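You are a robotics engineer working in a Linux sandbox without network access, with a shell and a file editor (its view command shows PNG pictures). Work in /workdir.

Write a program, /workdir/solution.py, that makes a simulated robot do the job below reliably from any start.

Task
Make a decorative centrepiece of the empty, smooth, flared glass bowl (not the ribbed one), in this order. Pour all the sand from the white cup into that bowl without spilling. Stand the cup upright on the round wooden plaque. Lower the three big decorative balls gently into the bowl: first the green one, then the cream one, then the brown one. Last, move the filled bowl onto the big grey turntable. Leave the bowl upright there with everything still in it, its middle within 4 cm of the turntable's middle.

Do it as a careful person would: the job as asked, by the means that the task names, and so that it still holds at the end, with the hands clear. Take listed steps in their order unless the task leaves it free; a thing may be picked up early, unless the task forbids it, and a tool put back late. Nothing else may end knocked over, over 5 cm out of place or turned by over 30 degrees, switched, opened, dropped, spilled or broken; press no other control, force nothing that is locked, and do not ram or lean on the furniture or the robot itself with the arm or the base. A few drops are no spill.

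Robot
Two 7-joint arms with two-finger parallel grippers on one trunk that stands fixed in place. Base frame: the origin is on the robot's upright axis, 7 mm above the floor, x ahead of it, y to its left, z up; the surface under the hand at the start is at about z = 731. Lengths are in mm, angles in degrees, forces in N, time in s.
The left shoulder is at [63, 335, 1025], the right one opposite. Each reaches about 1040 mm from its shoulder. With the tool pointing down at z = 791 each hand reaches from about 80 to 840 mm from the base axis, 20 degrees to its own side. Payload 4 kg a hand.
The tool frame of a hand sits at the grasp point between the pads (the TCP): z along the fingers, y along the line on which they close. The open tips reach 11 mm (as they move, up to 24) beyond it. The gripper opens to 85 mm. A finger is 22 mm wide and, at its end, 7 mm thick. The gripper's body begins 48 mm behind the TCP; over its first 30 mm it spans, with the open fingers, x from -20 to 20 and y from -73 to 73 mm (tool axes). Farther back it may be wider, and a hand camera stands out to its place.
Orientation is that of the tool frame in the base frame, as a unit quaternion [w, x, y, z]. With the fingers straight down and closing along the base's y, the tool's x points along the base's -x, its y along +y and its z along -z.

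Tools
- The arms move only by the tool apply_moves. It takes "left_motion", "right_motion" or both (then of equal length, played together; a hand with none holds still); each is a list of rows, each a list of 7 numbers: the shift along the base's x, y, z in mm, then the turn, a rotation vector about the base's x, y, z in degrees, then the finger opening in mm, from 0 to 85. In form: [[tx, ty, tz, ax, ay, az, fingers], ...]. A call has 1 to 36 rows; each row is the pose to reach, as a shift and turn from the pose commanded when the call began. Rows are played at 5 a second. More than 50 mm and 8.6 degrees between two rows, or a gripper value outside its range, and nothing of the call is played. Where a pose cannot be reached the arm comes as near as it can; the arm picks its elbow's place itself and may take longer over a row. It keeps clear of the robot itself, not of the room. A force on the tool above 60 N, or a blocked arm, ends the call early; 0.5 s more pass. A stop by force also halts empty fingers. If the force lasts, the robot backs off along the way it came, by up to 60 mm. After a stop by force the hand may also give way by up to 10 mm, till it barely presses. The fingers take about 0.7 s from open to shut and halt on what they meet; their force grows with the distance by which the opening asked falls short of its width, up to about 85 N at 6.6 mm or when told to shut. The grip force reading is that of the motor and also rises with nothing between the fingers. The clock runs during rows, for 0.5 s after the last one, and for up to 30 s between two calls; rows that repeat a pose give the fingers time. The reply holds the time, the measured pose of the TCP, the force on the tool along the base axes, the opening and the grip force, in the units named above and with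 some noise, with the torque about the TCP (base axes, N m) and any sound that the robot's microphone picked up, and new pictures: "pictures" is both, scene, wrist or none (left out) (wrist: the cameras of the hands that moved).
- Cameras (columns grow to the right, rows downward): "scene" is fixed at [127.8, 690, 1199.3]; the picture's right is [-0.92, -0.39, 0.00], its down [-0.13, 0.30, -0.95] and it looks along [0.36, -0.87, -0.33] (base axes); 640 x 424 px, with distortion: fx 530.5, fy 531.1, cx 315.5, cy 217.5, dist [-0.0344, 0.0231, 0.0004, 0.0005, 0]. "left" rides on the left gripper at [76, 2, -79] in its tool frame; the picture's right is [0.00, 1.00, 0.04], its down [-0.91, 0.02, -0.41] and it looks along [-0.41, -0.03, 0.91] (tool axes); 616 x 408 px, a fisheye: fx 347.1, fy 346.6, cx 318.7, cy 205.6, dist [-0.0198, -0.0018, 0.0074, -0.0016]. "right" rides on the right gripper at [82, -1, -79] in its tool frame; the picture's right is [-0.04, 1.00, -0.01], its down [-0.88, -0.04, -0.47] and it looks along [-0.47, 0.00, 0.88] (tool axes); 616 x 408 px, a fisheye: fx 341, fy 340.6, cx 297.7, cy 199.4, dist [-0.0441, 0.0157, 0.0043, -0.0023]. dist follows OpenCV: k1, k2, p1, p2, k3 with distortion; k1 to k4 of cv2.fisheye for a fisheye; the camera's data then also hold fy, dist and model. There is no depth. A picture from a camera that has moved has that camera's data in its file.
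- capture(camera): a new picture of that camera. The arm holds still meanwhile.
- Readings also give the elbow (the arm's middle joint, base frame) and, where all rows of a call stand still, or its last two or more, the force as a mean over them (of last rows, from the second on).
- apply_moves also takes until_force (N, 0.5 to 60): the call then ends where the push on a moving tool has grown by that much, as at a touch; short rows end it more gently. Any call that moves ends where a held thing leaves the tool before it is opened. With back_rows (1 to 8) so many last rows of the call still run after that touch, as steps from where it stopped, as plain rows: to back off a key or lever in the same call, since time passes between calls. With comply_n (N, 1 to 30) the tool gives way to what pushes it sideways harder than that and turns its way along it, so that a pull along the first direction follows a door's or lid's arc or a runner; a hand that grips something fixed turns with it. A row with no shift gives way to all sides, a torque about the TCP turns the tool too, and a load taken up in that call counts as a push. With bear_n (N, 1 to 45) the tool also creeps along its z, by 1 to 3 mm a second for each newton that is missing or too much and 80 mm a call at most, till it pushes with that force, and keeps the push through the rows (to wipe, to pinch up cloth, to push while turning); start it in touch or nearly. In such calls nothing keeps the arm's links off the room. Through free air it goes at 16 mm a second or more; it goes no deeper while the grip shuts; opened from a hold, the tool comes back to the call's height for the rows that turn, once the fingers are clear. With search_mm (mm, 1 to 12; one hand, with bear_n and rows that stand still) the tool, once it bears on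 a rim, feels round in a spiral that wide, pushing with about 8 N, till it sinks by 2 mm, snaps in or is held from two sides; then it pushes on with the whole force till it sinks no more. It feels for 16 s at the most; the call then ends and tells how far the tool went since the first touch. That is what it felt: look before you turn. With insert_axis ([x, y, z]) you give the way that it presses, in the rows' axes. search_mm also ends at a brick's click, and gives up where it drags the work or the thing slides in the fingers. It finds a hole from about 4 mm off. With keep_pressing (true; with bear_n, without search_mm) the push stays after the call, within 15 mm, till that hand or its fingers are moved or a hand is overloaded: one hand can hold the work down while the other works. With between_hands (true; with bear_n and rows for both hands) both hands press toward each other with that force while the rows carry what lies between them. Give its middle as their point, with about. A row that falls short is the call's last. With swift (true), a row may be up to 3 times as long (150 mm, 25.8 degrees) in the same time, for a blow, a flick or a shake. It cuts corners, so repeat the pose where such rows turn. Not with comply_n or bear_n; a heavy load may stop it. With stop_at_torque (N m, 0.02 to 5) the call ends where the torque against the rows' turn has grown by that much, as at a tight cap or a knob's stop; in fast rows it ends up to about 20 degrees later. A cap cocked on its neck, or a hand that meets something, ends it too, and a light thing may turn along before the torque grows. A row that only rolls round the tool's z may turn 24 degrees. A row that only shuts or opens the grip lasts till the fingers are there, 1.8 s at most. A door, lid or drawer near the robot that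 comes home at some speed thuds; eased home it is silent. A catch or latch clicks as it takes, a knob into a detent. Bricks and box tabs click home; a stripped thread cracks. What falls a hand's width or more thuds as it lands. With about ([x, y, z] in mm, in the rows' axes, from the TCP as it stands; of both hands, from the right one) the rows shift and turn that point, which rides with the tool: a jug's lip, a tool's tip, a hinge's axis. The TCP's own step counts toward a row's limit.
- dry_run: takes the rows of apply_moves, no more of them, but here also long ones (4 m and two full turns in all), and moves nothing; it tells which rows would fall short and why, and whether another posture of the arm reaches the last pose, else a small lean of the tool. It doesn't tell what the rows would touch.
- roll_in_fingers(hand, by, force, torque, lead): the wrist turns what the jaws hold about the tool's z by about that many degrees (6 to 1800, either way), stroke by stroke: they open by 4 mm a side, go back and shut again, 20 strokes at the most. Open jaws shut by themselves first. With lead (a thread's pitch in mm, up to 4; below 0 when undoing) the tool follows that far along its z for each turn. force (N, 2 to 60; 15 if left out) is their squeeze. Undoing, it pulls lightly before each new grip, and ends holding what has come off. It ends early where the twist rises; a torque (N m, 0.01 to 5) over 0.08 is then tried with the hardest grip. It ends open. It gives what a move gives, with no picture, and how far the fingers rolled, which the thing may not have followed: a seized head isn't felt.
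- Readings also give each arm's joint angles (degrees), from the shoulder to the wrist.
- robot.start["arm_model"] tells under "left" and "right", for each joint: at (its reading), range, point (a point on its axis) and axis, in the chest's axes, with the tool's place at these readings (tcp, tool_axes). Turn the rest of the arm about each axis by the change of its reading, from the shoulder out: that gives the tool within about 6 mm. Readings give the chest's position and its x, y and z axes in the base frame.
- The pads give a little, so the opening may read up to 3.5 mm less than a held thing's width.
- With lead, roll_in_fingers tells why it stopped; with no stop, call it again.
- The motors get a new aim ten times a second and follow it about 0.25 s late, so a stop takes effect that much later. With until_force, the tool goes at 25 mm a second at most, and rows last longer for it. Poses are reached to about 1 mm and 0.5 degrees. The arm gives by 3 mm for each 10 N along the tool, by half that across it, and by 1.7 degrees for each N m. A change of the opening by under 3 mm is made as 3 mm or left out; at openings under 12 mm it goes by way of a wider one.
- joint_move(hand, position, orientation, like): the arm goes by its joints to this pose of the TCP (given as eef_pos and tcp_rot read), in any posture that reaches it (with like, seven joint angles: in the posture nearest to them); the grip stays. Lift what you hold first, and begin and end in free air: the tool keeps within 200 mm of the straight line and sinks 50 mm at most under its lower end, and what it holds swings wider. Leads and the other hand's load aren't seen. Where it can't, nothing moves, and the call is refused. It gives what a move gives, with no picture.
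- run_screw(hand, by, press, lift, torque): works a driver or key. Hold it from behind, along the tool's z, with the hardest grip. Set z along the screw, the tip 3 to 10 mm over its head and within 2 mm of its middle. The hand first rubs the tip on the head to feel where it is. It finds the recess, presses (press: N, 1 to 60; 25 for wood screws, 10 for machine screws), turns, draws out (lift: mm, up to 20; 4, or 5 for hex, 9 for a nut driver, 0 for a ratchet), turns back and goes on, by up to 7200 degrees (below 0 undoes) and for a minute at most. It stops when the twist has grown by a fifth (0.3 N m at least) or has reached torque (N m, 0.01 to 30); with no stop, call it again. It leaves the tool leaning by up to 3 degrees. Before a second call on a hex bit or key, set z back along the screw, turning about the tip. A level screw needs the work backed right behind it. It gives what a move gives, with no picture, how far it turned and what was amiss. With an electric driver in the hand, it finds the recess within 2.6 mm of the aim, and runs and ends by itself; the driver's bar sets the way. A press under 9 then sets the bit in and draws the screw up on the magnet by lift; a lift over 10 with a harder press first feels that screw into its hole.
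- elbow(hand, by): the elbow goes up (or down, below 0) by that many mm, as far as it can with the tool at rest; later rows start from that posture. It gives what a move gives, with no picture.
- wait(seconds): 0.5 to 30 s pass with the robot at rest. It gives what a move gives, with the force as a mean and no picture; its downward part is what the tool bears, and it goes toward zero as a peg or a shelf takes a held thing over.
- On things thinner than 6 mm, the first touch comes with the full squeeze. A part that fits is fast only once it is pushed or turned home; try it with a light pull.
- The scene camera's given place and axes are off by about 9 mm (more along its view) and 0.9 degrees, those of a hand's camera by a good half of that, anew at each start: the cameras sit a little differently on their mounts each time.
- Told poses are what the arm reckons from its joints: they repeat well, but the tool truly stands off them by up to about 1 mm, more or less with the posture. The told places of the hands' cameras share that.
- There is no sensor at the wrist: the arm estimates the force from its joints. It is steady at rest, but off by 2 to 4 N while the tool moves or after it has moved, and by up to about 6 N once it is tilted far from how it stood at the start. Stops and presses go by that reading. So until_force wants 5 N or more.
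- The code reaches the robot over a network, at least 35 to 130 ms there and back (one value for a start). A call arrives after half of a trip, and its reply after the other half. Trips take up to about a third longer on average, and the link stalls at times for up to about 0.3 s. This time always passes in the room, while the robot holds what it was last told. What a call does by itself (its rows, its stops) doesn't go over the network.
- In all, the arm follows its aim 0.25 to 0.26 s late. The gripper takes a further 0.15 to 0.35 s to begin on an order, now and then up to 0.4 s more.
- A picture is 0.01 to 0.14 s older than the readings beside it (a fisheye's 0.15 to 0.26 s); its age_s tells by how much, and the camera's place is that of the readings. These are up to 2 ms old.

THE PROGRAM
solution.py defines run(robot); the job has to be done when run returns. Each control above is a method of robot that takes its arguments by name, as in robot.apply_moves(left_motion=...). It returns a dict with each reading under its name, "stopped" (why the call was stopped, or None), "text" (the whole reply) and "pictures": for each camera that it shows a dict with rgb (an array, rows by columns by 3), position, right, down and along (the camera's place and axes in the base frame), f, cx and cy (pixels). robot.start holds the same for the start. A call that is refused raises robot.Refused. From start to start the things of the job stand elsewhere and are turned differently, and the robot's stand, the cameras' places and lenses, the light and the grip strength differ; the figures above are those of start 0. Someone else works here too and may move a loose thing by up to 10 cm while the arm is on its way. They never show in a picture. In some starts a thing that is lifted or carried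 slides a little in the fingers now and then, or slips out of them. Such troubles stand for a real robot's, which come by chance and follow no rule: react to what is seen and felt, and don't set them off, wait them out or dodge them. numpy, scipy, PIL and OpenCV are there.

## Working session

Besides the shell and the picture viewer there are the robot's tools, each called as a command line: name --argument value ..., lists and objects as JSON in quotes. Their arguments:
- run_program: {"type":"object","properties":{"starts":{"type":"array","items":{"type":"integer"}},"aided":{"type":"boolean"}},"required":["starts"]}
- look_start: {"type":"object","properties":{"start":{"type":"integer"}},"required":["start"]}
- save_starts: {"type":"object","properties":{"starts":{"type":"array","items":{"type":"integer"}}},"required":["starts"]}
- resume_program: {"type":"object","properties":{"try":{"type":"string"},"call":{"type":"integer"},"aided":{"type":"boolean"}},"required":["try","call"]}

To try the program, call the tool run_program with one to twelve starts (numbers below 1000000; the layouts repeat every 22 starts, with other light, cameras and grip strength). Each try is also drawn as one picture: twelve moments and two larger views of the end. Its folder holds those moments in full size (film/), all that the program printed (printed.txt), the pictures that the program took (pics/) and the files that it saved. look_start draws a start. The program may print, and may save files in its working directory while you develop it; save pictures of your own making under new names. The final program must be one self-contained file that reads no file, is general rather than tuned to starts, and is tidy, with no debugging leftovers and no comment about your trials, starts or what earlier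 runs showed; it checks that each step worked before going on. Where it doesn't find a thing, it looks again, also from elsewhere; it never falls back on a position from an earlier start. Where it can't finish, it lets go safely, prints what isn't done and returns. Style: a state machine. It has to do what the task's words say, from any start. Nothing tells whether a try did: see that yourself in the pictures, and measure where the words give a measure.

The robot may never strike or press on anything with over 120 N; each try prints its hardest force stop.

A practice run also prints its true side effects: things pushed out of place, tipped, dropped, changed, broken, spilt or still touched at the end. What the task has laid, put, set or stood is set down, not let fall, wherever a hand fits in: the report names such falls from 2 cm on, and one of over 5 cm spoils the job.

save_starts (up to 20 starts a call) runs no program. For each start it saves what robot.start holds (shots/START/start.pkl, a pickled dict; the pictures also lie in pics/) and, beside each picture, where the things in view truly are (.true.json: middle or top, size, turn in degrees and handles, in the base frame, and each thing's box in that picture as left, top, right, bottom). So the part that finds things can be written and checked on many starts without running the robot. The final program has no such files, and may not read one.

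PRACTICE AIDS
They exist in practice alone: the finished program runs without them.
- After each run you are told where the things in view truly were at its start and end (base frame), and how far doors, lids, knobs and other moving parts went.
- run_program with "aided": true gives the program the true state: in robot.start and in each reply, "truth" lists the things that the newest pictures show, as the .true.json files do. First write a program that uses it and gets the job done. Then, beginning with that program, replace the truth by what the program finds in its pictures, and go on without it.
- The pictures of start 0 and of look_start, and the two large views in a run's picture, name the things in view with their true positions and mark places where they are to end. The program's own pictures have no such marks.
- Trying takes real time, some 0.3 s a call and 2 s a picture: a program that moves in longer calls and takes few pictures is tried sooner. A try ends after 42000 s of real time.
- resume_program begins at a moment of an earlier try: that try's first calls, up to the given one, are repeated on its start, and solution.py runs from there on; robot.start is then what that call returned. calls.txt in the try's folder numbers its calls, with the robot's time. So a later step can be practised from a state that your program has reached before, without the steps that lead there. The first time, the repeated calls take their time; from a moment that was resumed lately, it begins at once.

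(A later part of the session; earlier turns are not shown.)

```bash
cd /workdir/dev && cat m_job.py
```

```text
# ---------------------------------------------------------------- the workplace

WORK_AREA = (200, 950, -650, 700)
SURVEY = {  # place of the TCP, lean, roll
    "right": (((520, -20), 30, 60), ((600, -300), 30, -60), ((430, -330), 45, 0)),
    "left": (((400, 450), 25, 0), ((600, 330), 25, -70), ((660, 50), 30, 20), ((560, -170), 35, 80),
             ((400, -60), 30, -30), ((420, 170), 40, 0))}
LOOK_SPOTS = [(x, y) for x in (430, 650) for y in (0, -300, 300)]
PARK = {"left": (330, 560), "right": (280, -640)}
SEEN = 0.25  # the least score of a thing that counts as seen
SURE = 0.4  # a score that needs no second look
CERTAIN = 0.48  # a score that holds even where the thing may be any way up

Rehearsal = namedtuple("Rehearsal", "postures margin clearance")
Hold = namedtuple("Hold", "thing centre axis taken_at")  # centre and axis in the tool frame


class Workplace:
    """What is known of the things on the table, and how to look at them and move among them."""

    def __init__(self, robot):
        self.link = Link(robot)
        self.arms = {hand: Arm(self.link, hand) for hand in HANDS}
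        self.arm, self.helper = self.arms["left"], self.arms["right"]
        self.mounts = {hand: np.zeros(6) for hand in HANDS}
        self.high = min(arm.pose[0][2] for arm in self.arms.values())
        self.table = None
        self.cup = Cup("white cup", 35.7, 83, sand, colour_depth=1.5)
        self.bowl = Thing("flared bowl", 86.7, 91, dark_line=True)
        self.plaque = Thing("wooden plaque", 58.3, 6.5, wood)
        self.turntable = Thing("turntable", 115.2, 23, grey)
        self.balls = [Thing(f"{colour.__name__} ball", 32.6, 33, colour, ball=True) for colour in (green, cream, brown)]
        self.clutter = []
        self.in_bowl = []
        self.hold = None

    def things(self, but=()):
        """The things that stand on the table at known places."""
        things = [self.cup, self.bowl, self.plaque, self.turntable, *self.balls, *self.clutter]
        return [t for t in things if t.centre is not None and t not in but and not (self.hold and t is self.hold.thing)]

    def top(self, support):
        """How far the plaque's or the turntable's top rises over the table."""
        return (12 if support is self.plaque else 26) * support.scale

    # ---- moving

    def other(self, arm):
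        return self.helper if arm is self.arm else self.arm

    def load_spheres(self, hold):
        """A held thing as spheres in the tool frame."""
        thing, centre, axis = hold[:3]
        if thing.ball:
            return np.r_[centre, thing.radius][None]
        foot = 0.42 if thing is self.bowl else 0.8
        rings = [circle(centre - axis * (5 + u * (thing.height - 10)), thing.radius * (1 - u + u * foot) - 4, axis, 24)
                 for u in (0, 0.5, 1)]
        return np.c_[np.vstack(rings), np.full(72, 5.0)]

    def tool_spheres(self, arm):
        spheres = hand_spheres(arm.opening)
        return np.vstack([spheres, self.load_spheres(self.hold)]) if self.hold and arm is self.arm else spheres

    def body(self, arm):
        return arm.kin.spheres(arm.joints, self.tool_spheres(arm))

    def clearance(self, spheres, but=(), body=None):
        """The least gap from spheres to the table, the things and another arm's spheres."""
        points, radii = spheres[:, :3], spheres[:, 3]
        gaps = [thing.gap(spheres) for thing in self.things(but)]
        if self.table is not None:
            gaps.append((points[:, 2] - radii).min() - self.table + 10)
        if body is not None:
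            gaps.append((cdist(points, body[:, :3]) - radii[:, None] - body[:, 3]).min() - 20)
        return min(gaps, default=np.inf)

    def rehearse(self, arm, q, poses, tool, but=()):
        """Follow straight lines through the poses on the arm's model; None if they are out of reach."""
        postures = [q]
        for pose in resample([arm.kin.forward(q)[:2], *poses], 40, 9):
            q, miss = arm.kin.track(q, pose)
            if miss > 2:
                return None
            postures.append(q)
        first, *rest = [arm.kin.spheres(q, tool) for q in postures]
        swept = np.vstack(rest)
        left_behind = [t for t in self.things() if self.hold and t.gap(swept) > t.gap(first) - 5]
        return Rehearsal(postures, min(map(arm.kin.margin, postures)), self.clearance(swept, [*but, *left_behind]))

    def free_way(self, arm, q):
        """The postures, high ones if need be, by way of which an arm gets to q through free air; None if it can't."""
        tool, body = self.tool_spheres(arm), self.body(self.other(arm))

        def gap(*postures):
            swept = [arm.kin.spheres(u, tool) for a, b in zip(postures, postures[1:]) for u in np.linspace(a, b, 25)]
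            return self.clearance(np.vstack(swept), body=body)

        def raised(posture, rise):
            p, rot = arm.kin.forward(posture)[:2]
            pull = min(0.3 * rise, max(norm(p[:2] - arm.kin.shoulder[:2]) - 550, 0))
            p = at_height(p - pull * heading(arm.kin.outward(p)), max(p[2], min(p[2] + rise, self.high)))
            return arm.kin.track(posture, (p, rot), rounds=20)[0]

        now = arm.joints
        routes = [[], [raised(now, 80)], [raised(now, 200)], [raised(q, 150)]]
        routes += [[raised(now, rise), raised(q, rise)] for rise in (120, 350)]
        enough = min(30.0, gap(now, now) - 3, gap(q, q) - 3)
        for route in routes:
            if gap(now, *route, q) >= enough:
                return route
        route = max(routes, key=lambda r: gap(now, *r, q))
        return route if gap(now, *route, q) >= 8 else None

    def travel(self, arm, pose, q=None):
        """Take a hand to a pose through free air, in the posture q or the best one."""
        q = arm.kin.posture(pose) if q is None else q
        route = None if q is None else self.free_way(arm, q)
        if route is None:
            raise Trouble(f"there is no clear way for the {arm.hand} arm")
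        if not arm.is_at(pose, 6, 2) or np.abs(arm.joints - q).max() > 20:
            for posture in route:
                arm.jump(arm.kin.forward(posture)[:2], posture)
            arm.jump(pose, q)

    def park(self, arm):
        self.travel(arm, arm.planar([*PARK[arm.hand], self.high + 20], 5))

    def lower(self, pose, beyond, force=6.0, tolerance=5.0):
        """Go down slowly until the held thing touches, at most that far beyond the pose."""

        def height():
            return self.arm.pose[0][2] - pose[0][2]

        for _ in range(3):
            try:
                self.arm.move(shifted(pose, up=-beyond), step=2.5, angle=1, touch=force)
            except Trouble:
                if height() > tolerance:
                    raise
            if height() < tolerance:
                return
        if height() > tolerance + 10:
            raise Trouble("something is in the way below")

    # ---- looking

    def look(self, arm, hide_load=True):
        self.link.call("wait", seconds=0.5)
        picture = self.link.call("capture", camera=arm.hand)["pictures"][arm.hand]
        view = View(picture, arm.hand, self.mounts[arm.hand], arm.pose, arm.opening)
        other = self.other(arm)
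        for *centre, radius in other.kin.spheres(other.joints, hand_spheres(other.opening)):
            view.hide(sphere_outline(np.array(centre), radius, view.eye, 12), border=1)
        if hide_load:
            self.hide_load(view)
        return view

    def hide_load(self, view):
        if self.hold and self.hold.thing is not self.bowl:
            load = carried(self.load_spheres(self.hold), self.arm.pose)
            view.hide(sphere_outline(load[:, :3], load[0, 3], view.eye, 24).reshape(-1, 3))

    def look_from(self, arm, target, options, keep_off=None):
        """Look at a target from the first option (azimuth, distance, rise) that is clear and in reach."""
        body = self.body(self.other(arm))
        body = body if keep_off is None else np.vstack([body, keep_off])
        for room, (az, distance, rise), roll in itertools.product((30, 10), options, (0, 70, -70)):
            pose = arm.aimed(target + distance * heading(az) + rise * UP, target, roll)
            q = arm.kin.posture(pose)
            if (q is not None and arm.kin.margin(q) > 8
                    and self.clearance(arm.kin.spheres(q, self.tool_spheres(arm)), body=body) > room
                    and self.free_way(arm, q) is not None):
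                self.travel(arm, pose, q)
                return self.look(arm)
        raise Trouble("there is no place to look from")

    def close_looks(self, target, sides=(-40, 40), rise=270):
        """Views of a spot from the working hand, from its near side."""
        back = self.arm.kin.outward(target) + 180
        return [self.look_from(self.arm, target, [(back + side * k, distance, rise + more) for more in (0, 60, 130)
                                                  for k in (1, 0.4) for distance in (90, 150, 30, 220)])
                for side in sides]

    def watch(self, thing, postures):
        """Post the helper's camera where it sees a thing and is clear of these postures of the working arm.

        True if that thing, or another in view, has been moved.
        """
        tool = self.tool_spheres(self.arm)
        swept = np.vstack([self.arm.kin.spheres(q, tool) for q in postures[::-2]])
        side = np.sign(self.helper.kin.shoulder[1])
        options = [(side * az, distance, rise) for distance, rise in ((230, 290), (300, 330), (380, 380), (460, 430))
                   for az in (110, 95, 130, 80, 60)]
        view = self.look_from(self.helper, thing.centre, options, swept)
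        return (self.follow(thing, view) > 8) | self.notice([view], [thing])

    def survey_views(self):
        views = []
        for hand, stations in SURVEY.items():
            arm = self.arms[hand]
            self.park(self.other(arm))
            for place, lean, roll in stations:
                pose = arm.planar([*place, self.high], lean, roll)
                if arm.kin.posture(pose) is not None:
                    self.travel(arm, pose)
                    views.append(self.look(arm))
        self.park(self.helper)
        return views

    def neighbours(self, thing):
        """The things whose places this one cannot share."""
        groups = (self.cup, self.plaque), (self.bowl, self.turntable, *self.in_bowl)
        return self.things(but=next((g for g in groups if thing in g), (thing,)))

    def shift(self, thing, centre):
        """Note a thing's new place, and return by how far it has moved."""
        step = centre - thing.centre
        for moved in [thing] + (self.in_bowl if thing is self.bowl else []):
            moved.centre = moved.centre + step
        return norm(step)

    def sight(self, thing, views, reach=130, free=0.05):
        """The thing in these views, near where it was last seen, or None."""
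        finds = thing.find(views, around(thing.centre, reach), [thing.centre[2]], (free, 0.05), self.neighbours(thing))
        centre, radius = thing.fit(views, thing.centre, thing.radius, (free, 0.05), reaches=(4, 2.5, 2))
        stay = Find(thing.evidence(views, centre[None], radius, 0.8)[0], centre, radius)
        if stay.score >= max(0.6 * SEEN, (0.95 if norm(finds[0].centre - centre) < 25 else 0.7) * finds[0].score):
            return stay
        return finds[0] if finds[0].score >= SEEN + 0.0005 * norm(finds[0].centre - centre) else None

    def follow(self, thing, *views, free=0.05):
        """Find a thing again in these views, and return by how far it has moved."""
        found = self.sight(thing, views, free=free)
        if found is None:
            raise Trouble(f"the {thing.name} is not to be seen where it was")
        return self.shift(thing, found.centre)

    def notice(self, views, but=()):
        """Follow other loose things that are in plain view; True if one of them has been moved."""
        moved = False
        for thing in self.things([*but, *self.clutter, *self.in_bowl]):
            plain = [v for v in views if norm(v.eye - thing.centre) < 480
                     and sample(v.clear, thing.outline(v, thing.centre, thing.radius, 24)).mean() > 0.8]
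            found = self.sight(thing, plain) if plain else None
            if found and found.score > SURE and norm(found.centre - thing.centre) > 15:
                moved = self.shift(thing, found.centre) > 0
        return moved

    def search(self, thing, views, heights, free):
        """Find a thing anywhere on the table; doubtful places get a closer look."""
        finds = thing.find(views, WORK_AREA, heights, free, self.neighbours(thing))
        rival = max((f.score for f in finds if norm(f.centre - finds[0].centre) > 30), default=0)
        if finds[0].score > max(SURE, 1.4 * rival):
            return finds[0]
        spots = [f.centre for f in finds] + [at_height(spot, np.mean(heights)) for spot in LOOK_SPOTS]
        tried = []
        for spot in spots:
            if any(norm(spot - t) < 100 for t in tried) or self.arm.kin.stretch(spot) > 980:
                continue
            tried.append(spot)
            near = self.close_looks(spot, rise=200 if thing.ball and self.clutter else 290)
            for found in thing.find(near, around(spot, 180), heights, free, self.neighbours(thing)):
                if found.score + thing.evidence(views, found.centre[None], found.radius, 1.5)[0] > SURE:
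                    return found
        raise Trouble(f"the {thing.name} is nowhere to be seen")

    def measure(self):
        """Calibrate the cameras, and find the table and all things with their sizes."""
        views = self.survey_views()
        depths = calibrate(views, self.mounts)[:, 2]
        levels = np.arange(self.high - 600, self.high - 200)
        rough = levels[np.exp(-((depths[:, None] - levels) / 8) ** 2).sum(0).argmax()]
        gauges = self.balls[0], self.balls[2]
        for ball in gauges:
            ball.centre, ball.radius = self.search(ball, views, rough + np.arange(-10, 51, 12), (30, 5))[1:]
        scale = np.mean([ball.scale for ball in gauges])
        self.table = np.mean([ball.centre[2] - ball.scale * ball.nominal_height for ball in gauges])
        self.clutter = find_cans(views, (550, 1050, -500, 650), self.table, scale)
        ribbed = Thing("ribbed bowl", 104.5, 85, dark_line=True)
        self.clutter.append(ribbed)
        for thing in (self.turntable, self.bowl, ribbed, self.plaque, self.cup, self.balls[1]):
            thing.rescale(scale)
            free = (3, 3) if thing.dark_line else (0.3, 0.3) if thing.ball else (0.4, 2)
            thing.centre, thing.radius = self.search(thing, views, [self.table + thing.height], free)[1:]
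        for thing in self.things(self.clutter):
            thing.height = thing.centre[2] - self.table

    def find_again(self, thing, heights):
        """Look for a lost thing: first around its last place, then all over the table."""
        views = self.close_looks(at_height(thing.centre, heights[0]), rise=300)
< truncated lines 294-704 >
...w(self.plaque, *views)
        self.follow(self.cup, *views, free=3)
        rise = self.cup.centre[2] - self.table - self.cup.height - self.top(self.plaque)
        if self.plaque.across(self.cup.centre) > 0.4 * self.plaque.radius or abs(rise) > 7:
            raise Trouble("the cup does not stand on the plaque")
        self.cup_stands = True

    # ---- the balls

    def plan_ball_grip(self):
        ball, options = self.next_ball, []
        for lean, roll in itertools.product((0, 15, 30, 45), range(-90, 91, 15)):
            grip = shifted(self.arm.planar(ball.centre, lean, roll), back=2)
            room = self.clearance(carried(hand_spheres(OPEN), grip), [ball])
            stages = [shifted(grip, back=140), shifted(grip, back=60), grip]
            options.append((min(room, 20) - 0.04 * abs(roll) - 0.12 * lean, stages))

        def rehearse(stages):
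            q = self.arm.kin.posture(stages[0])
            way = stages[1:] + [shifted(stages[-1], up=140)]
            return None if q is None else self.rehearse(self.arm, q, way, hand_spheres(OPEN), [ball])

        stages, trial = best_plan(options, rehearse, f"grip the {ball.name}", tries=30)
        return stages, trial.postures[0]

    def grip_ball(self):
        ball = self.next_ball
        self.choose_arm(self.plan_ball_grip)
        self.arm.set_fingers(OPEN)
        self.approach(ball, self.plan_ball_grip)
        self.pick_up(ball)
        return State.LOWER_BALL

    def ball_places(self):
        """(merit, place) for the held ball: low in the bowl, and leaving the near rim free for the fingers."""
        bowl = self.bowl
        near = self.bowl_carrier().kin.outward(bowl.centre) + 180
        if not self.in_bowl:
            return [(0.0, bowl.centre + 5 * heading(near) - 42 * bowl.scale * UP)]
        sides = np.arange(0, 360, 15)
        places = [bowl.resting_place(self.hold.thing.radius + 0.5, self.in_bowl, near + side) for side in sides]
        lowest = min(place[2] for place in places)
        merits = [lowest - place[2] - 14 * ramp(abs(wrap(side)), 120, 40) for side, place in zip(sides, places)]
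        return sorted(zip(merits, places), key=lambda option: -option[0])[:8]

    def plan_ball_release(self):
        """The way over the bowl, the pose at which the fingers open, and their rehearsal."""
        ball, bowl, options = self.hold.thing, self.bowl, []
        hand = hand_spheres(2 * ball.radius + 8)
        top = max([bowl.centre[2]] + [b.centre[2] + b.radius for b in self.in_bowl]) + ball.radius + 25
        for (merit, place), lean, roll in itertools.product(self.ball_places(), (10, 20, 30, 40), range(-90, 91, 15)):
            rot = self.arm.planar(place, lean, roll)[1]
            for rise in range(1, 15, 2):
                pose = place + rise * UP - rot @ self.hold.centre, rot
                gap = min(thing.gap(carried(hand, pose)) for thing in (bowl, *self.in_bowl))
                if gap > 0.5:
                    over = shifted(pose, up=top - place[2])
                    room = min(self.clearance(carried(hand, p), [bowl, *self.in_bowl]) for p in (pose, over))
                    value = merit - rise + 0.5 * min(gap, 8) + 0.5 * min(room, 25) - 0.02 * abs(roll) - 0.08 * lean
                    options.append((value, (over, pose)))
                    break

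        def route(over):
            p, rot = self.arm.pose
            return [(at_height(p, max(p[2], over[0][2])), rot), over]

        def rehearse(plan):
            if not self.arm.kin.spans(plan[0]):
                return None
            way = route(plan[0]) + [plan[1], *retreat(plan[1])]
            return self.rehearse(self.arm, self.arm.joints, way, hand, [bowl, *self.in_bowl])

        (over, pose), trial = best_plan(options, rehearse, f"lower the {ball.name} into the bowl", tries=80)
        return route(over), pose, trial

    def lower_ball(self):
        ball = self.hold.thing
        for _ in range(ROUNDS):
            route, pose, trial = self.plan_ball_release()
            planned_for, held_at = self.bowl.centre.copy(), self.hold.centre

            def correction():
                self.follow(self.bowl, *self.check_hold())
                return self.bowl.centre - planned_for - pose[1] @ (self.hold.centre - held_at)

            if self.watch(self.bowl, trial.postures):
                continue
            self.arm.move(*route, step=32, angle=6)
            change = correction()
            if norm(change) > 6:
                continue
            self.arm.move((at_height(pose[0] + change, max(pose[0][2] + 24, self.bowl.centre[2])), pose[1]), step=15)
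            change = correction()
            if norm(change) > 8:
                continue
            self.lower((pose[0] + change, pose[1]), beyond=0, tolerance=6 if self.in_bowl else 12)
            self.let_go(2 * ball.radius + 8)
            self.check_bowl([self.look(self.arm), self.look(self.helper)], ball)
            return self.next_step()
        raise Trouble("the bowl does not stay in its place")

    # ---- the bowl

    def bowl_carrier(self):
        """The arm that needs to stretch least for the bowl's way, or else for its first part."""
        def stretch(arm):
            start, end = (arm.kin.stretch(thing.centre) for thing in (self.bowl, self.turntable))
            return max(start, min(end, CARRY_REACH))

        return min(self.arms.values(), key=stretch)

    def bowl_goal(self):
        """Where the bowl's foot is to go: the turntable, or a free place halfway where the other arm takes over."""
        if self.arm.kin.stretch(self.turntable.centre) < CARRY_REACH:
            return at_height(self.turntable.centre, self.table + self.top(self.turntable))
        places = [np.array([x, y, self.table]) for x in range(500, 701, 25) for y in range(-100, 151, 25)]
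        others = self.things([self.bowl, *self.balls])
        return max(places, key=lambda p: min(130, *(t.distance(p + 5 * UP) for t in others)) - 0.02 * norm(p - self.bowl.centre))

    def rim_pose(self, centre, az, roll):
        """The pose that has the near wall of a bowl with that centre between the pads."""
        return shifted((centre - self.bowl.radius * heading(az), tool_axes(az, RIM_LEAN, roll)), back=-RIM_GRIP_DEPTH)

    def bowl_routes(self, hold, start):
        """(merit, (azimuth at the end, way)) for carrying the bowl low and level to over the turntable."""
        first = start[0] + start[1] @ hold.centre
        z = self.table + self.top(self.turntable) + self.bowl.height + HOVER
        first, last = at_height(first, z), at_height(self.bowl_goal(), z)
        az, load, options = azimuth(start[1][:, 2]), self.load_spheres(hold), []
        for offset, swerve in itertools.product((0, -20, 20, -40, 40), (0, 40, 80, 120, 160)):
            end = az + wrap(self.arm.kin.outward(last) + offset - az)
            way = [self.upright_pose(hold, first + u * (last - first) - [swerve * k, 0, 0], az + u * (end - az))
                   for u, k in ((0, 0), (0.05, 0.6), (0.25, 1), (0.5, 1), (0.75, 1), (0.95, 0.6), (1, 0))]
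            room = self.clearance(np.vstack([carried(load, p) for p in way[1:-1]]), [self.bowl, self.turntable, *self.balls])
            options.append((min(room, 35) - 0.1 * abs(offset) - 0.04 * swerve, (end, way)))
        return options

    def rehearse_carry(self, hold, q, way):
        tool = np.vstack([hand_spheres(RIM_OPENING), self.load_spheres(hold)])
        return self.rehearse(self.arm, q, way, tool, [self.bowl, self.turntable, *self.balls])

    def plan_bowl_grip(self):
        bowl, hand, options = self.bowl, hand_spheres(RIM_OPENING), []
        for offset, roll in itertools.product(range(-80, 81, 10), (90, -90)):
            grip = self.rim_pose(bowl.centre, self.arm.kin.outward(bowl.centre) + offset, roll)
            stages = [shifted(grip, back=90, up=30), shifted(grip, back=50), grip]
            spheres = np.vstack([carried(hand, shifted(grip, back=back)) for back in (0, 15, 30, 50)])
            gap = min(ball.gap(spheres) for ball in self.in_bowl)
            room = self.clearance(spheres, [bowl, *self.balls])
            if gap > -4:
                options.append((1.5 * min(gap, 10) + 0.5 * min(room, 25) - 0.1 * abs(offset) + roll / 90, stages))

        def rehearse(stages):
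            q, hold = self.arm.kin.posture(stages[0]), hold_of(bowl, stages[-1])
            reach = None if q is None else self.rehearse(self.arm, q, stages[1:], hand, [bowl, *self.balls])
            if reach is None:
                return None
            for _, (_, way) in sorted(self.bowl_routes(hold, stages[-1]), key=lambda o: -o[0])[:4]:
                carry = self.rehearse_carry(hold, reach.postures[-1], way)
                if carry is not None and carry.margin > 2:
                    return reach._replace(margin=min(reach.margin, carry.margin))
            return None

        stages, trial = best_plan(options, rehearse, "grip the bowl")
        return stages, trial.postures[0]

    def grip_bowl(self):
        self.choose_arm(self.plan_bowl_grip, [self.bowl_carrier().hand])
        views = self.close_looks(self.turntable.centre, sides=(0,), rise=320)
        self.follow(self.turntable, *views)
        self.notice(views, [self.turntable])
        self.arm.set_fingers(RIM_OPENING)
        self.approach(self.bowl, self.plan_bowl_grip)
        self.pick_up(self.bowl, rise=20, step=4)
        return State.SET_BOWL

    def set_bowl(self):
        for _ in range(ROUNDS):
            self.park(self.helper)
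            (az, way), _ = best_plan(self.bowl_routes(self.hold, self.arm.pose),
                                     lambda plan: self.rehearse_carry(self.hold, self.arm.joints, plan[1]),
                                     "carry the bowl to the turntable")
            self.arm.move(way[0], step=8, angle=2)
            self.arm.move(*way[1:], step=16, angle=3)
            if self.bowl_goal()[2] == self.table:
                pose = self.upright_pose(self.hold, self.bowl_goal() + self.bowl.height * UP, az)
                self.lower(pose, beyond=10, force=10, tolerance=7)
                self.let_go(RIM_OPENING, top=0)
                return State.GRIP_BOWL
            leaving = self.rehearse_carry(self.hold, self.arm.joints, retreat(way[-1]))
            if self.watch(self.turntable, leaving.postures if leaving else [self.arm.joints]):
                continue
            if self.set_down(self.turntable, az):
                self.let_go(RIM_OPENING, top=self.top(self.turntable))
                self.bowl_stands = True
                self.park(self.helper)
                return State.INSPECT
        raise Trouble("the turntable does not stay in its place")

    # ---- checking and putting right

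    def inspect(self):
        """Look at the whole result once more."""
        self.bowl_stands = False
        self.arm.set_fingers(OPEN)
        views = self.close_looks(self.bowl.centre, rise=240)
        self.follow(self.turntable, *views)
        self.check_bowl(views)
        off = self.turntable.across(self.bowl.centre)
        if off > 25:
            raise Trouble(f"the bowl stands {off:.0f} mm off the turntable's middle")
        self.bowl_stands = True
        self.check_cup(self.close_looks(self.cup.centre, rise=230))
        self.park(self.arm)
        print(f"The centrepiece is done; the bowl stands {off:.0f} mm from the turntable's middle.")
        return State.DONE

    def free_hand(self):
        """Put back what is still held, open the fingers and draw the hand clear. True if a thing was dropped."""
        arm, hold = self.arm, self.hold
        self.link.call("wait", seconds=1.5)
        if hold and arm.squeezes():
            p, rot = arm.pose
            level = self.upright_pose(hold, p, azimuth(rot[:, 2]))[1] if hold.thing is self.cup else rot
            z = max(p[2], hold.taken_at[0][2] + (40 if hold.thing is self.bowl else 130))
            arm.move((at_height(p, z), level), (at_height(hold.taken_at[0], z), hold.taken_at[1]), step=20, angle=4)
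            arm.move(shifted(hold.taken_at, up=25), step=15)
            self.lower(hold.taken_at, beyond=3, tolerance=20)
            self.let_go(min(arm.opening + 25, OPEN))
            return False
        if hold:
            p, rot = arm.pose
            self.shift(hold.thing, at_height(p + rot @ hold.centre, hold.thing.centre[2]))
            self.hold = None
        if self.table is not None and arm.pose[0][2] < self.table + 170:
            arm.set_fingers(max(arm.opening + 12, RIM_OPENING))
            arm.move(shifted(arm.pose, back=60), shifted(arm.pose, back=80, up=60), step=15)
        return hold is not None

    def recover(self):
        """Free the hand and find the things of the next step again."""
        dropped = self.free_hand()
        self.arm.set_fingers(OPEN)
        self.park(self.helper)
        if not self.surveyed:
            return State.SURVEY
        return self.recover_cup(dropped) if self.next_step() is State.GRIP_CUP else self.recover_bowl()

    def recover_cup(self, dropped):
        self.find_cup_again()
        if not (self.cup.upright or self.poured):
            print("The cup has fallen over with sand in it.")
            return State.GIVE_UP
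        target = self.plaque if self.poured else self.bowl
        self.find_again(target, [target.centre[2]])
        if self.poured and self.cup.upright and not dropped:
            with contextlib.suppress(Trouble):
                self.check_cup(self.close_looks(self.cup.centre, rise=230))
        return self.next_step()

    def recover_bowl(self):
        level = self.table + self.bowl.height
        self.find_again(self.bowl, [level, level + self.top(self.turntable)])
        views = self.close_looks(self.bowl.centre, sides=(-60, 0, 60), rise=230)
        waiting = [ball for ball in self.balls if ball not in self.in_bowl]
        with contextlib.suppress(Trouble):
            self.check_bowl(views, *(ball for ball in waiting[:1] if self.bowl.across(ball.centre) < 130))
        target = self.next_ball if self.next_step() is State.GRIP_BALL else self.turntable
        self.find_again(target, [self.table + target.height])
        return self.next_step()

    def give_up(self):
        for action in (self.free_hand, lambda: self.park(self.helper), lambda: self.park(self.arm)):
            try:
                action()
            except Trouble as trouble:
                print(f"While letting go: {trouble}")
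        steps = [("pour the sand into the bowl", self.poured), ("stand the cup on the plaque", self.cup_stands),
                 *((f"lower the {ball.name} into the bowl", ball in self.in_bowl) for ball in self.balls),
                 ("move the bowl onto the turntable", self.bowl_stands)]
        print("Not done:", "; ".join(name for name, done in steps if not done) or "the last check")
        return State.DONE


def run(robot):
    Job(robot).run()
```

```bash
cd /workdir/dev && sed -n 290,706p m_job.py
```

```text
    def find_again(self, thing, heights):
        """Look for a lost thing: first around its last place, then all over the table."""
        views = self.close_looks(at_height(thing.centre, heights[0]), rise=300)
        best = thing.find(views, around(thing.centre, 220), heights, (1, 0.05), self.neighbours(thing))[0]
        if best.score < (SEEN + SURE) / 2:
            best = self.search(thing, self.survey_views(), heights, (1, 0.05))
        self.shift(thing, best.centre)

    def find_cup_again(self):
        """Look for the cup, whichever way up it is: first around its last place, then all over the table."""
        cup, bowl = self.cup, self.bowl
        heights = self.table + cup.height + np.array([0, self.top(self.plaque), self.top(self.turntable)])
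        cup.axis = UP
        for spot in [cup.centre, *LOOK_SPOTS]:
            spot = at_height(spot, self.table + 45)
            views = self.close_looks(spot, sides=(-60, 0, 60), rise=300)
            area, taken = around(spot, 220), [bowl, *self.balls, *self.clutter]
            standing = cup.find(views, area, heights, (1, 0.05), taken)[0]
            finds = [(standing.score, standing.centre, UP), cup.find_lying(views, area, self.table, taken)]
            if self.poured and bowl.across(spot) < 150:
                finds.append(cup.find_in_bowl(views, bowl))
            score, centre, axis = max(finds, key=lambda find: find[0])
            if score > CERTAIN:
                cup.centre, cup.axis = centre, axis
                return
        raise Trouble("the cup is nowhere to be seen")

    def sight_in_bowl(self, ball, views, others):
        """Whether the ball is seen in the bowl beside those others; if so, its place is noted."""
        bowl = self.bowl
        heights = bowl.centre[2] + np.arange(-52, 30, 5) * bowl.scale
        for found in ball.find(views, around(bowl.centre, 0.65 * bowl.radius), heights, (10, 0.05)):
            room = min(thing.distance(found.centre) for thing in (bowl, *others))
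            if found.score > 0.7 * SEEN and bowl.across(found.centre) < 0.75 * bowl.radius and room > ball.radius - 8:
                ball.centre = found.centre
                return True
        return False

    def check_bowl(self, views, *new):
        """See where the bowl stands and how its balls lie. Upper ones may hide lower ones, but a new one must show."""
        self.follow(self.bowl, *views, free=0.3)
        seen = []
        for ball in [*new, *self.in_bowl[::-1]]:
            if self.sight_in_bowl(ball, views, seen):
                seen.append(ball)
                for view in views:
                    view.hide(sphere_outline(ball.centre, ball.radius, view.eye, 24), border=2)
                continue
            outside = ball.find(views, around(self.bowl.centre, 240), [self.table + ball.height], taken=[self.bowl])[0]
            if ball in new or outside.score > SURE:
                self.in_bowl = [other for other in self.in_bowl if other is not ball]
                raise Trouble(f"the {ball.name} is not to be seen in the bowl")
        self.in_bowl += new

    def grip_for(self, thing):
        """The width between the pads and the force that is enough; the thin cup bears only a light grip."""
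        if thing is self.cup:
            return 1.94 * thing.radius, 11.0
        return 2 * thing.radius if thing.ball else 3.0, 25.0

    def check_grip(self, thing):
        """Feel that the thing is firmly in the fingers."""
        width, force = self.grip_for(thing)
        self.arm.tighten(force, least=max(width - (7 if self.hold and thing is self.cup else 10), 0))
        if not self.arm.squeezes() or self.arm.opening > width + 6:
            raise Trouble(f"the {thing.name} is not in the fingers")

    def check_hold(self):
        """See with both hands' cameras how the thing sits in the fingers. Returns their views past it."""
        thing = self.hold.thing
        self.check_grip(thing)
        own, watched = (self.look(arm, hide_load=False) for arm in (self.arm, self.helper))
        views = own.unmasked() if thing is self.cup else own, watched
        score, centre, axis = thing.fit_held(views, self.arm.pose, self.hold.centre, self.hold.axis)
        if score > SEEN and norm(centre - self.hold.centre) + 30 * norm(axis - self.hold.axis) > 3:
            self.hold = self.hold._replace(centre=centre, axis=axis)
        for view in (own, watched):
            self.hide_load(view)
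        return own, watched


# ---------------------------------------------------------------- the job

CUP_LEAN = 60.0  # of the fingers from straight down, round the cup
CUP_GRIP_DEPTH = 25.0  # of the pads under the cup's rim
RIM_LEAN = 39.5  # of the bowl's wall under its rim
RIM_GRIP_DEPTH = 11.0  # of the TCP down the bowl's wall
RIM_OPENING = 30.0
HOVER = 18.0  # of a held thing over its support, for the last look
CARRY_REACH = 880.0  # from the shoulder; farther out an arm sags under the filled bowl
POUR_ROLLS = np.arange(0, 151, 15)
STAND_OFFSETS = range(-120, 121, 15)  # of the fingers from the arm's own plane, at the plaque
ROUNDS = 5  # of looking and correcting within one step
ATTEMPTS = 4  # at one step


class State(Enum):
    SURVEY = auto()
    GRIP_CUP = auto()
    POUR = auto()
    STAND_CUP = auto()
    GRIP_BALL = auto()
    LOWER_BALL = auto()
    GRIP_BOWL = auto()
    SET_BOWL = auto()
    INSPECT = auto()
    RECOVER = auto()
    GIVE_UP = auto()
    DONE = auto()


def hold_of(thing, pose):
    """How a thing sits in fingers that take it at this pose."""
    return Hold(thing, pose[1].T @ (thing.centre - pose[0]), pose[1].T @ thing.axis, pose)


def retreat(pose):
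    """The way of open fingers off what they have let go."""
    return shifted(pose, back=65), shifted(pose, back=85, up=45)


def best_plan(options, rehearse, what, tries=12):
    """The best of (merit, plan) options, once the rehearsal's room is added to the merit."""
    best = None
    for merit, plan in sorted(options, key=lambda o: -o[0]):
        if best is not None and (merit <= best[0] or tries <= 0):
            break
        trial = rehearse(plan)
        tries -= 1
        if trial is not None and trial.clearance > 1 and trial.margin > 2:
            value = merit + min(trial.clearance - 20, 0) + min(trial.margin - 12, 0)
            if best is None or value > best[0]:
                best = value, plan, trial
    if best is None:
        raise Trouble(f"there is no clear way to {what}")
    return best[1:]


class Job(Workplace):
    """The state machine: each state is a method that does one step, checks it and names the next."""

    def __init__(self, robot):
        super().__init__(robot)
        self.surveyed = self.poured = self.cup_stands = self.bowl_stands = False
        self.failures = Counter()

    def run(self):
        state = State.SURVEY
        while state is not State.DONE:
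            try:
                state = getattr(self, state.name.lower())()
            except Trouble as trouble:
                print(f"{state.name}: {trouble}")
                step = self.next_step(), len(self.in_bowl)
                self.failures[step] += 1
                state = State.RECOVER if self.failures[step] <= ATTEMPTS else State.GIVE_UP

    def next_step(self):
        if not self.surveyed:
            return State.SURVEY
        if not (self.poured and self.cup_stands):
            return State.GRIP_CUP
        if len(self.in_bowl) < len(self.balls):
            return State.GRIP_BALL
        return State.INSPECT if self.bowl_stands else State.GRIP_BOWL

    @property
    def next_ball(self):
        return next(ball for ball in self.balls if ball not in self.in_bowl)

    # ---- shared moves

    def choose_arm(self, plan, hands=HANDS):
        """Work with the first of these hands for which there is a plan."""
        for hand in hands[:-1]:
            self.arm, self.helper = self.arms[hand], self.other(self.arms[hand])
            with contextlib.suppress(Trouble):
                plan()
                break
        else:
            self.arm, self.helper = self.arms[hands[-1]], self.other(self.arms[hands[-1]])
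        self.park(self.helper)

    def approach(self, thing, plan):
        """Bring the open fingers round a thing, looking at every stage and following if it has been moved.

        plan() gives the stages, the last being the grip, and the posture at the first one.
        """
        for _ in range(ROUNDS):
            stages, q = plan()
            planned_for = thing.centre.copy()
            self.travel(self.arm, stages[0], q)
            for i in range(len(stages)):
                view = self.look(self.arm)
                moved = self.follow(thing, view, free=0.1)
                drift = thing.centre - planned_for
                if norm(drift) > 12 or (i == len(stages) - 1 and moved > 7) or (i == 0 and self.notice([view], [thing])):
                    if i:
                        self.arm.move(*stages[i - 1::-1], step=25)
                    break
                p, rot = stages[min(i + 1, len(stages) - 1)]
                if i < len(stages) - 2:
                    self.arm.move((p + drift, rot), step=30)
                elif norm(p + drift - self.arm.pose[0]) > 1.5 and self.arm.move((p + drift, rot), step=5, touch=10):
                    raise Trouble(f"the fingers met something on their way to the {thing.name}")
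            else:
                return
        raise Trouble(f"the {thing.name} does not stay in its place")

    def pick_up(self, thing, rise=25, step=8):
        """Shut the fingers on a thing, and lift it."""
        width = self.grip_for(thing)[0]
        self.arm.set_fingers(max(width + 6, 12.5))
        self.arm.set_fingers(width - 3.5)
        self.check_grip(thing)
        self.hold = hold_of(thing, self.arm.pose)
        self.arm.move(shifted(self.arm.pose, up=rise), step=step)
        self.check_grip(thing)

    def upright_pose(self, hold, centre, az):
        """The pose that has a held thing upright with its centre there, the fingers pointing along az."""
        rot = Rotation.align_vectors([UP, heading(az)], [hold.axis, UP], weights=[np.inf, 1])[0].as_matrix()
        return centre - rot @ hold.centre, rot

    def let_go(self, opening, top=None):
        """Open the fingers and draw them off the thing, whose support rises by top over the table."""
        (p, rot), thing = self.arm.pose, self.hold.thing
        centre = p + rot @ self.hold.centre
        if top is not None:
            centre, thing.axis = at_height(centre, self.table + top + thing.height), UP
        self.shift(thing, centre)
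        self.arm.set_fingers(min(opening, self.arm.opening + 9))
        self.hold = None
        if opening > self.arm.fingers:
            self.arm.set_fingers(opening)
        self.arm.move(*retreat((p, rot)), step=14)

    def set_down(self, support, az):
        """Stand the held thing on the middle of a support; False if that has been moved meanwhile."""

        def target():
            centre = at_height(support.centre, self.table + self.top(support) + self.hold.thing.height)
            return self.upright_pose(self.hold, centre, az)

        for _ in range(ROUNDS):
            self.arm.move(shifted(target(), up=HOVER), step=18, angle=3)
            before = target()[0]
            if self.follow(support, *self.check_hold()) > 20:
                return False
            if norm(target()[0] - before) < 6:
                break
        self.arm.move(shifted(target(), up=11), step=5, angle=1.5)
        beyond, force = (8, 10) if self.hold.thing is self.bowl else (5, 6)
        self.lower(target(), beyond, force, tolerance=7)
        return True

    # ---- survey

    def survey(self):
        self.measure()
        self.surveyed = True
        return self.next_step()

    # ---- the cup

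    def pour_poses(self, hold, side):
        """Poses that roll the cup over to that side while its lip comes over the middle of the bowl."""
        rim, poses = self.bowl.centre, []
        az = self.arm.kin.outward(rim)
        level = self.upright_pose(hold, rim, az)[1]
        lean = np.degrees(np.arccos(-level[2, 2]))
        for roll in POUR_ROLLS:
            rot = turn(heading(az - 90), (min(145 - lean, 92) - lean) * min(roll / 120, 1)) @ level @ turn(UP, side * roll)
            axis = rot @ hold.axis
            lip = rot @ hold.centre + self.cup.radius * unit(axis * axis[2] - UP)
            poses.append((at_height(rim - min(roll / 100, 1) * lip, rim[2] + np.interp(roll, [105, 150], [92, 108])), rot))
        return poses

    def cup_route(self, start, end):
        """From one upright pose of the cup to another, swinging round the shoulder above the other things."""
        z = max(start[0][2], end[0][2])
        shoulder = self.arm.kin.shoulder
        reach = min(norm(start[0][:2] - shoulder[:2]), norm(end[0][:2] - shoulder[:2]))
        middle = (start[0] + end[0]) / 2
        middle = at_height(shoulder, z) + heading(self.arm.kin.outward(middle)) * np.clip(reach - 90, 540, 680)
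        rot = turn(rotvec(end[1] @ start[1].T), 0.6) @ start[1]
        way = [(middle, rot)] if norm(end[0][:2] - start[0][:2]) > 150 else []
        return [(at_height(start[0], z), start[1]), *way, (at_height(end[0], z), end[1])]

    def plan_cup_grip(self):
        cup, kin, options = self.cup, self.arm.kin, []
        tilt = Rotation.align_vectors([cup.axis], [UP])[0].as_matrix()
        leans = (CUP_LEAN, 75, 40, 20) if self.poured else (CUP_LEAN,)
        for offset, lean in itertools.product(range(-180, 180, 10), leans):
            rot = tilt @ tool_axes(kin.outward(cup.centre) + offset, lean)
            grip = shifted((cup.centre - CUP_GRIP_DEPTH * cup.axis, rot), back=5 + 0.9 * (cup.radius - cup.nominal_radius))
            stages = [shifted(grip, back=90, up=70), shifted(grip, back=72), grip]
            room = self.clearance(np.vstack([carried(hand_spheres(OPEN), s) for s in stages]), [cup])
            awkward = 0.06 * abs(offset + 15) if cup.upright else 15 * rot[2, 2]
            if room > 0:
                options.append((min(room, 8) + 0.3 * min(room, 35) - awkward - 0.1 * abs(lean - CUP_LEAN), stages))

        def rehearse(stages):
            q, grip = kin.posture(stages[0], bends=(60, -60) if self.poured else (-60,)), stages[-1]
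            if q is None or (q[5] > 5 and not self.poured):
                return None
            hold = hold_of(cup, grip)
            onward = [shifted(grip, up=130)] if self.poured else self.cup_route(grip, self.pour_poses(hold, 1)[0])
            return self.rehearse(self.arm, q, stages[1:] + onward, hand_spheres(OPEN), [cup])

        stages, trial = best_plan(options, rehearse, "grip the cup", tries=60)
        return stages, trial.postures[0]

    def grip_cup(self):
        self.choose_arm(self.plan_cup_grip, HANDS if self.poured else HANDS[:1])
        self.arm.set_fingers(OPEN)
        self.approach(self.cup, self.plan_cup_grip)
        self.pick_up(self.cup)
        if not self.poured:
            return State.POUR
        if not self.cup.upright or self.bowl.across(self.cup.centre) < self.bowl.radius:
            self.turn_cup_upright()
        return State.STAND_CUP

    def turn_cup_upright(self):
        """Lift a cup that had fallen, and bring it upright over the plaque."""
        arm = self.arm
        centre = at_height(self.plaque.centre, self.table + self.cup.height + 100)

        def rehearse(pose):
            q, tool = arm.kin.posture(pose), self.tool_spheres(arm)
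            return None if q is None else self.rehearse(arm, q, [shifted(pose, up=-80)], tool, [self.plaque])

        arm.move(shifted(arm.pose, up=95), step=20)
        options = [(-0.15 * abs(offset), self.upright_pose(self.hold, centre, arm.kin.outward(centre) + offset))
                   for offset in STAND_OFFSETS]
        pose, trial = best_plan(options, rehearse, "turn the cup upright", tries=20)
        self.travel(arm, pose, trial.postures[0])

    def plan_pour(self):
        def rehearse(poses):
            way = self.cup_route(self.arm.pose, poses[0]) + poses
            return self.rehearse(self.arm, self.arm.joints, way, self.tool_spheres(self.arm))

        return best_plan([(-4 * side, self.pour_poses(self.hold, side)) for side in (-1, 1)], rehearse, "pour")

    def sand_shares(self):
        """How much of the cup's floor and of the bowl's floor is covered with sand."""
        own, watched = self.check_hold()
        (p, rot), cup, bowl = self.arm.pose, self.cup, self.bowl
        axis = rot @ self.hold.axis
        return (sand_share(own, p + rot @ self.hold.centre - 0.9 * cup.height * axis, 0.65 * cup.radius, axis),
                sand_share(watched, bowl.centre - 0.8 * bowl.height * UP, 0.3 * bowl.radius))

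    def pour(self):
        for _ in range(ROUNDS):
            poses, trial = self.plan_pour()
            if self.watch(self.bowl, trial.postures):
                continue
            self.arm.move(*self.cup_route(self.arm.pose, poses[0]), poses[0], step=28, angle=5)
            before = self.hold.centre
            if self.follow(self.bowl, *self.check_hold()) > 8 or norm(self.hold.centre - before) > 5:
                continue
            self.arm.move(*poses[1:5], step=15, angle=5)
            if self.follow(self.bowl, self.look(self.helper)) > 10:
                self.arm.move(*poses[3::-1], step=15, angle=5)
                continue
            self.cup.colour, self.cup.colour_depth = sand_or_grey, 0.0
            self.arm.move(*poses[5:9], step=10, angle=2.2)
            self.link.call("wait", seconds=1.5)
            self.arm.move(*poses[9:], step=10, angle=2)
            self.link.call("wait", seconds=2.5)
            self.poured = True
            self.arm.move(*poses[-2::-1], step=20, angle=6)
            in_cup, in_bowl = self.sand_shares()
            self.poured = in_cup < 0.15
            if self.poured:
                if in_bowl < 0.1:
                    print("The cup is empty, but little sand is to be seen in the bowl.")
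                return State.STAND_CUP
        raise Trouble("the sand is not all in the bowl")

    def plan_cup_stand(self):
        centre = at_height(self.plaque.centre, self.table + self.top(self.plaque) + self.cup.height)
        outward = self.arm.kin.outward(centre)

        def rehearse(az):
            end = self.upright_pose(self.hold, centre, az)
            way = self.cup_route(self.arm.pose, shifted(end, up=95)) + [shifted(end, up=5)]
            return self.rehearse(self.arm, self.arm.joints, way, self.tool_spheres(self.arm), [self.plaque])

        options = [(-0.15 * abs(offset), outward + offset) for offset in STAND_OFFSETS]
        az, trial = best_plan(options, rehearse, "stand the cup on the plaque", tries=20)
        return az, self.cup_route(self.arm.pose, shifted(self.upright_pose(self.hold, centre, az), up=95)), trial

    def stand_cup(self):
        for _ in range(ROUNDS):
            az, route, trial = self.plan_cup_stand()
            if self.watch(self.plaque, trial.postures):
                continue
            self.arm.move(*route, step=32, angle=5)
            views = self.check_hold()
            if self.follow(self.plaque, *views) > 15 or self.notice(views, [self.plaque]):
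                continue
            if self.set_down(self.plaque, az):
                self.let_go(OPEN, top=self.top(self.plaque))
                self.check_cup([self.look(self.arm), self.look(self.helper)])
                self.park(self.helper)
                return self.next_step()
        raise Trouble("the plaque does not stay in its place")

    def check_cup(self, views):
        self.cup_stands = False
        self.follow(self.plaque, *views)
        self.follow(self.cup, *views, free=3)
        rise = self.cup.centre[2] - self.table - self.cup.height - self.top(self.plaque)
```

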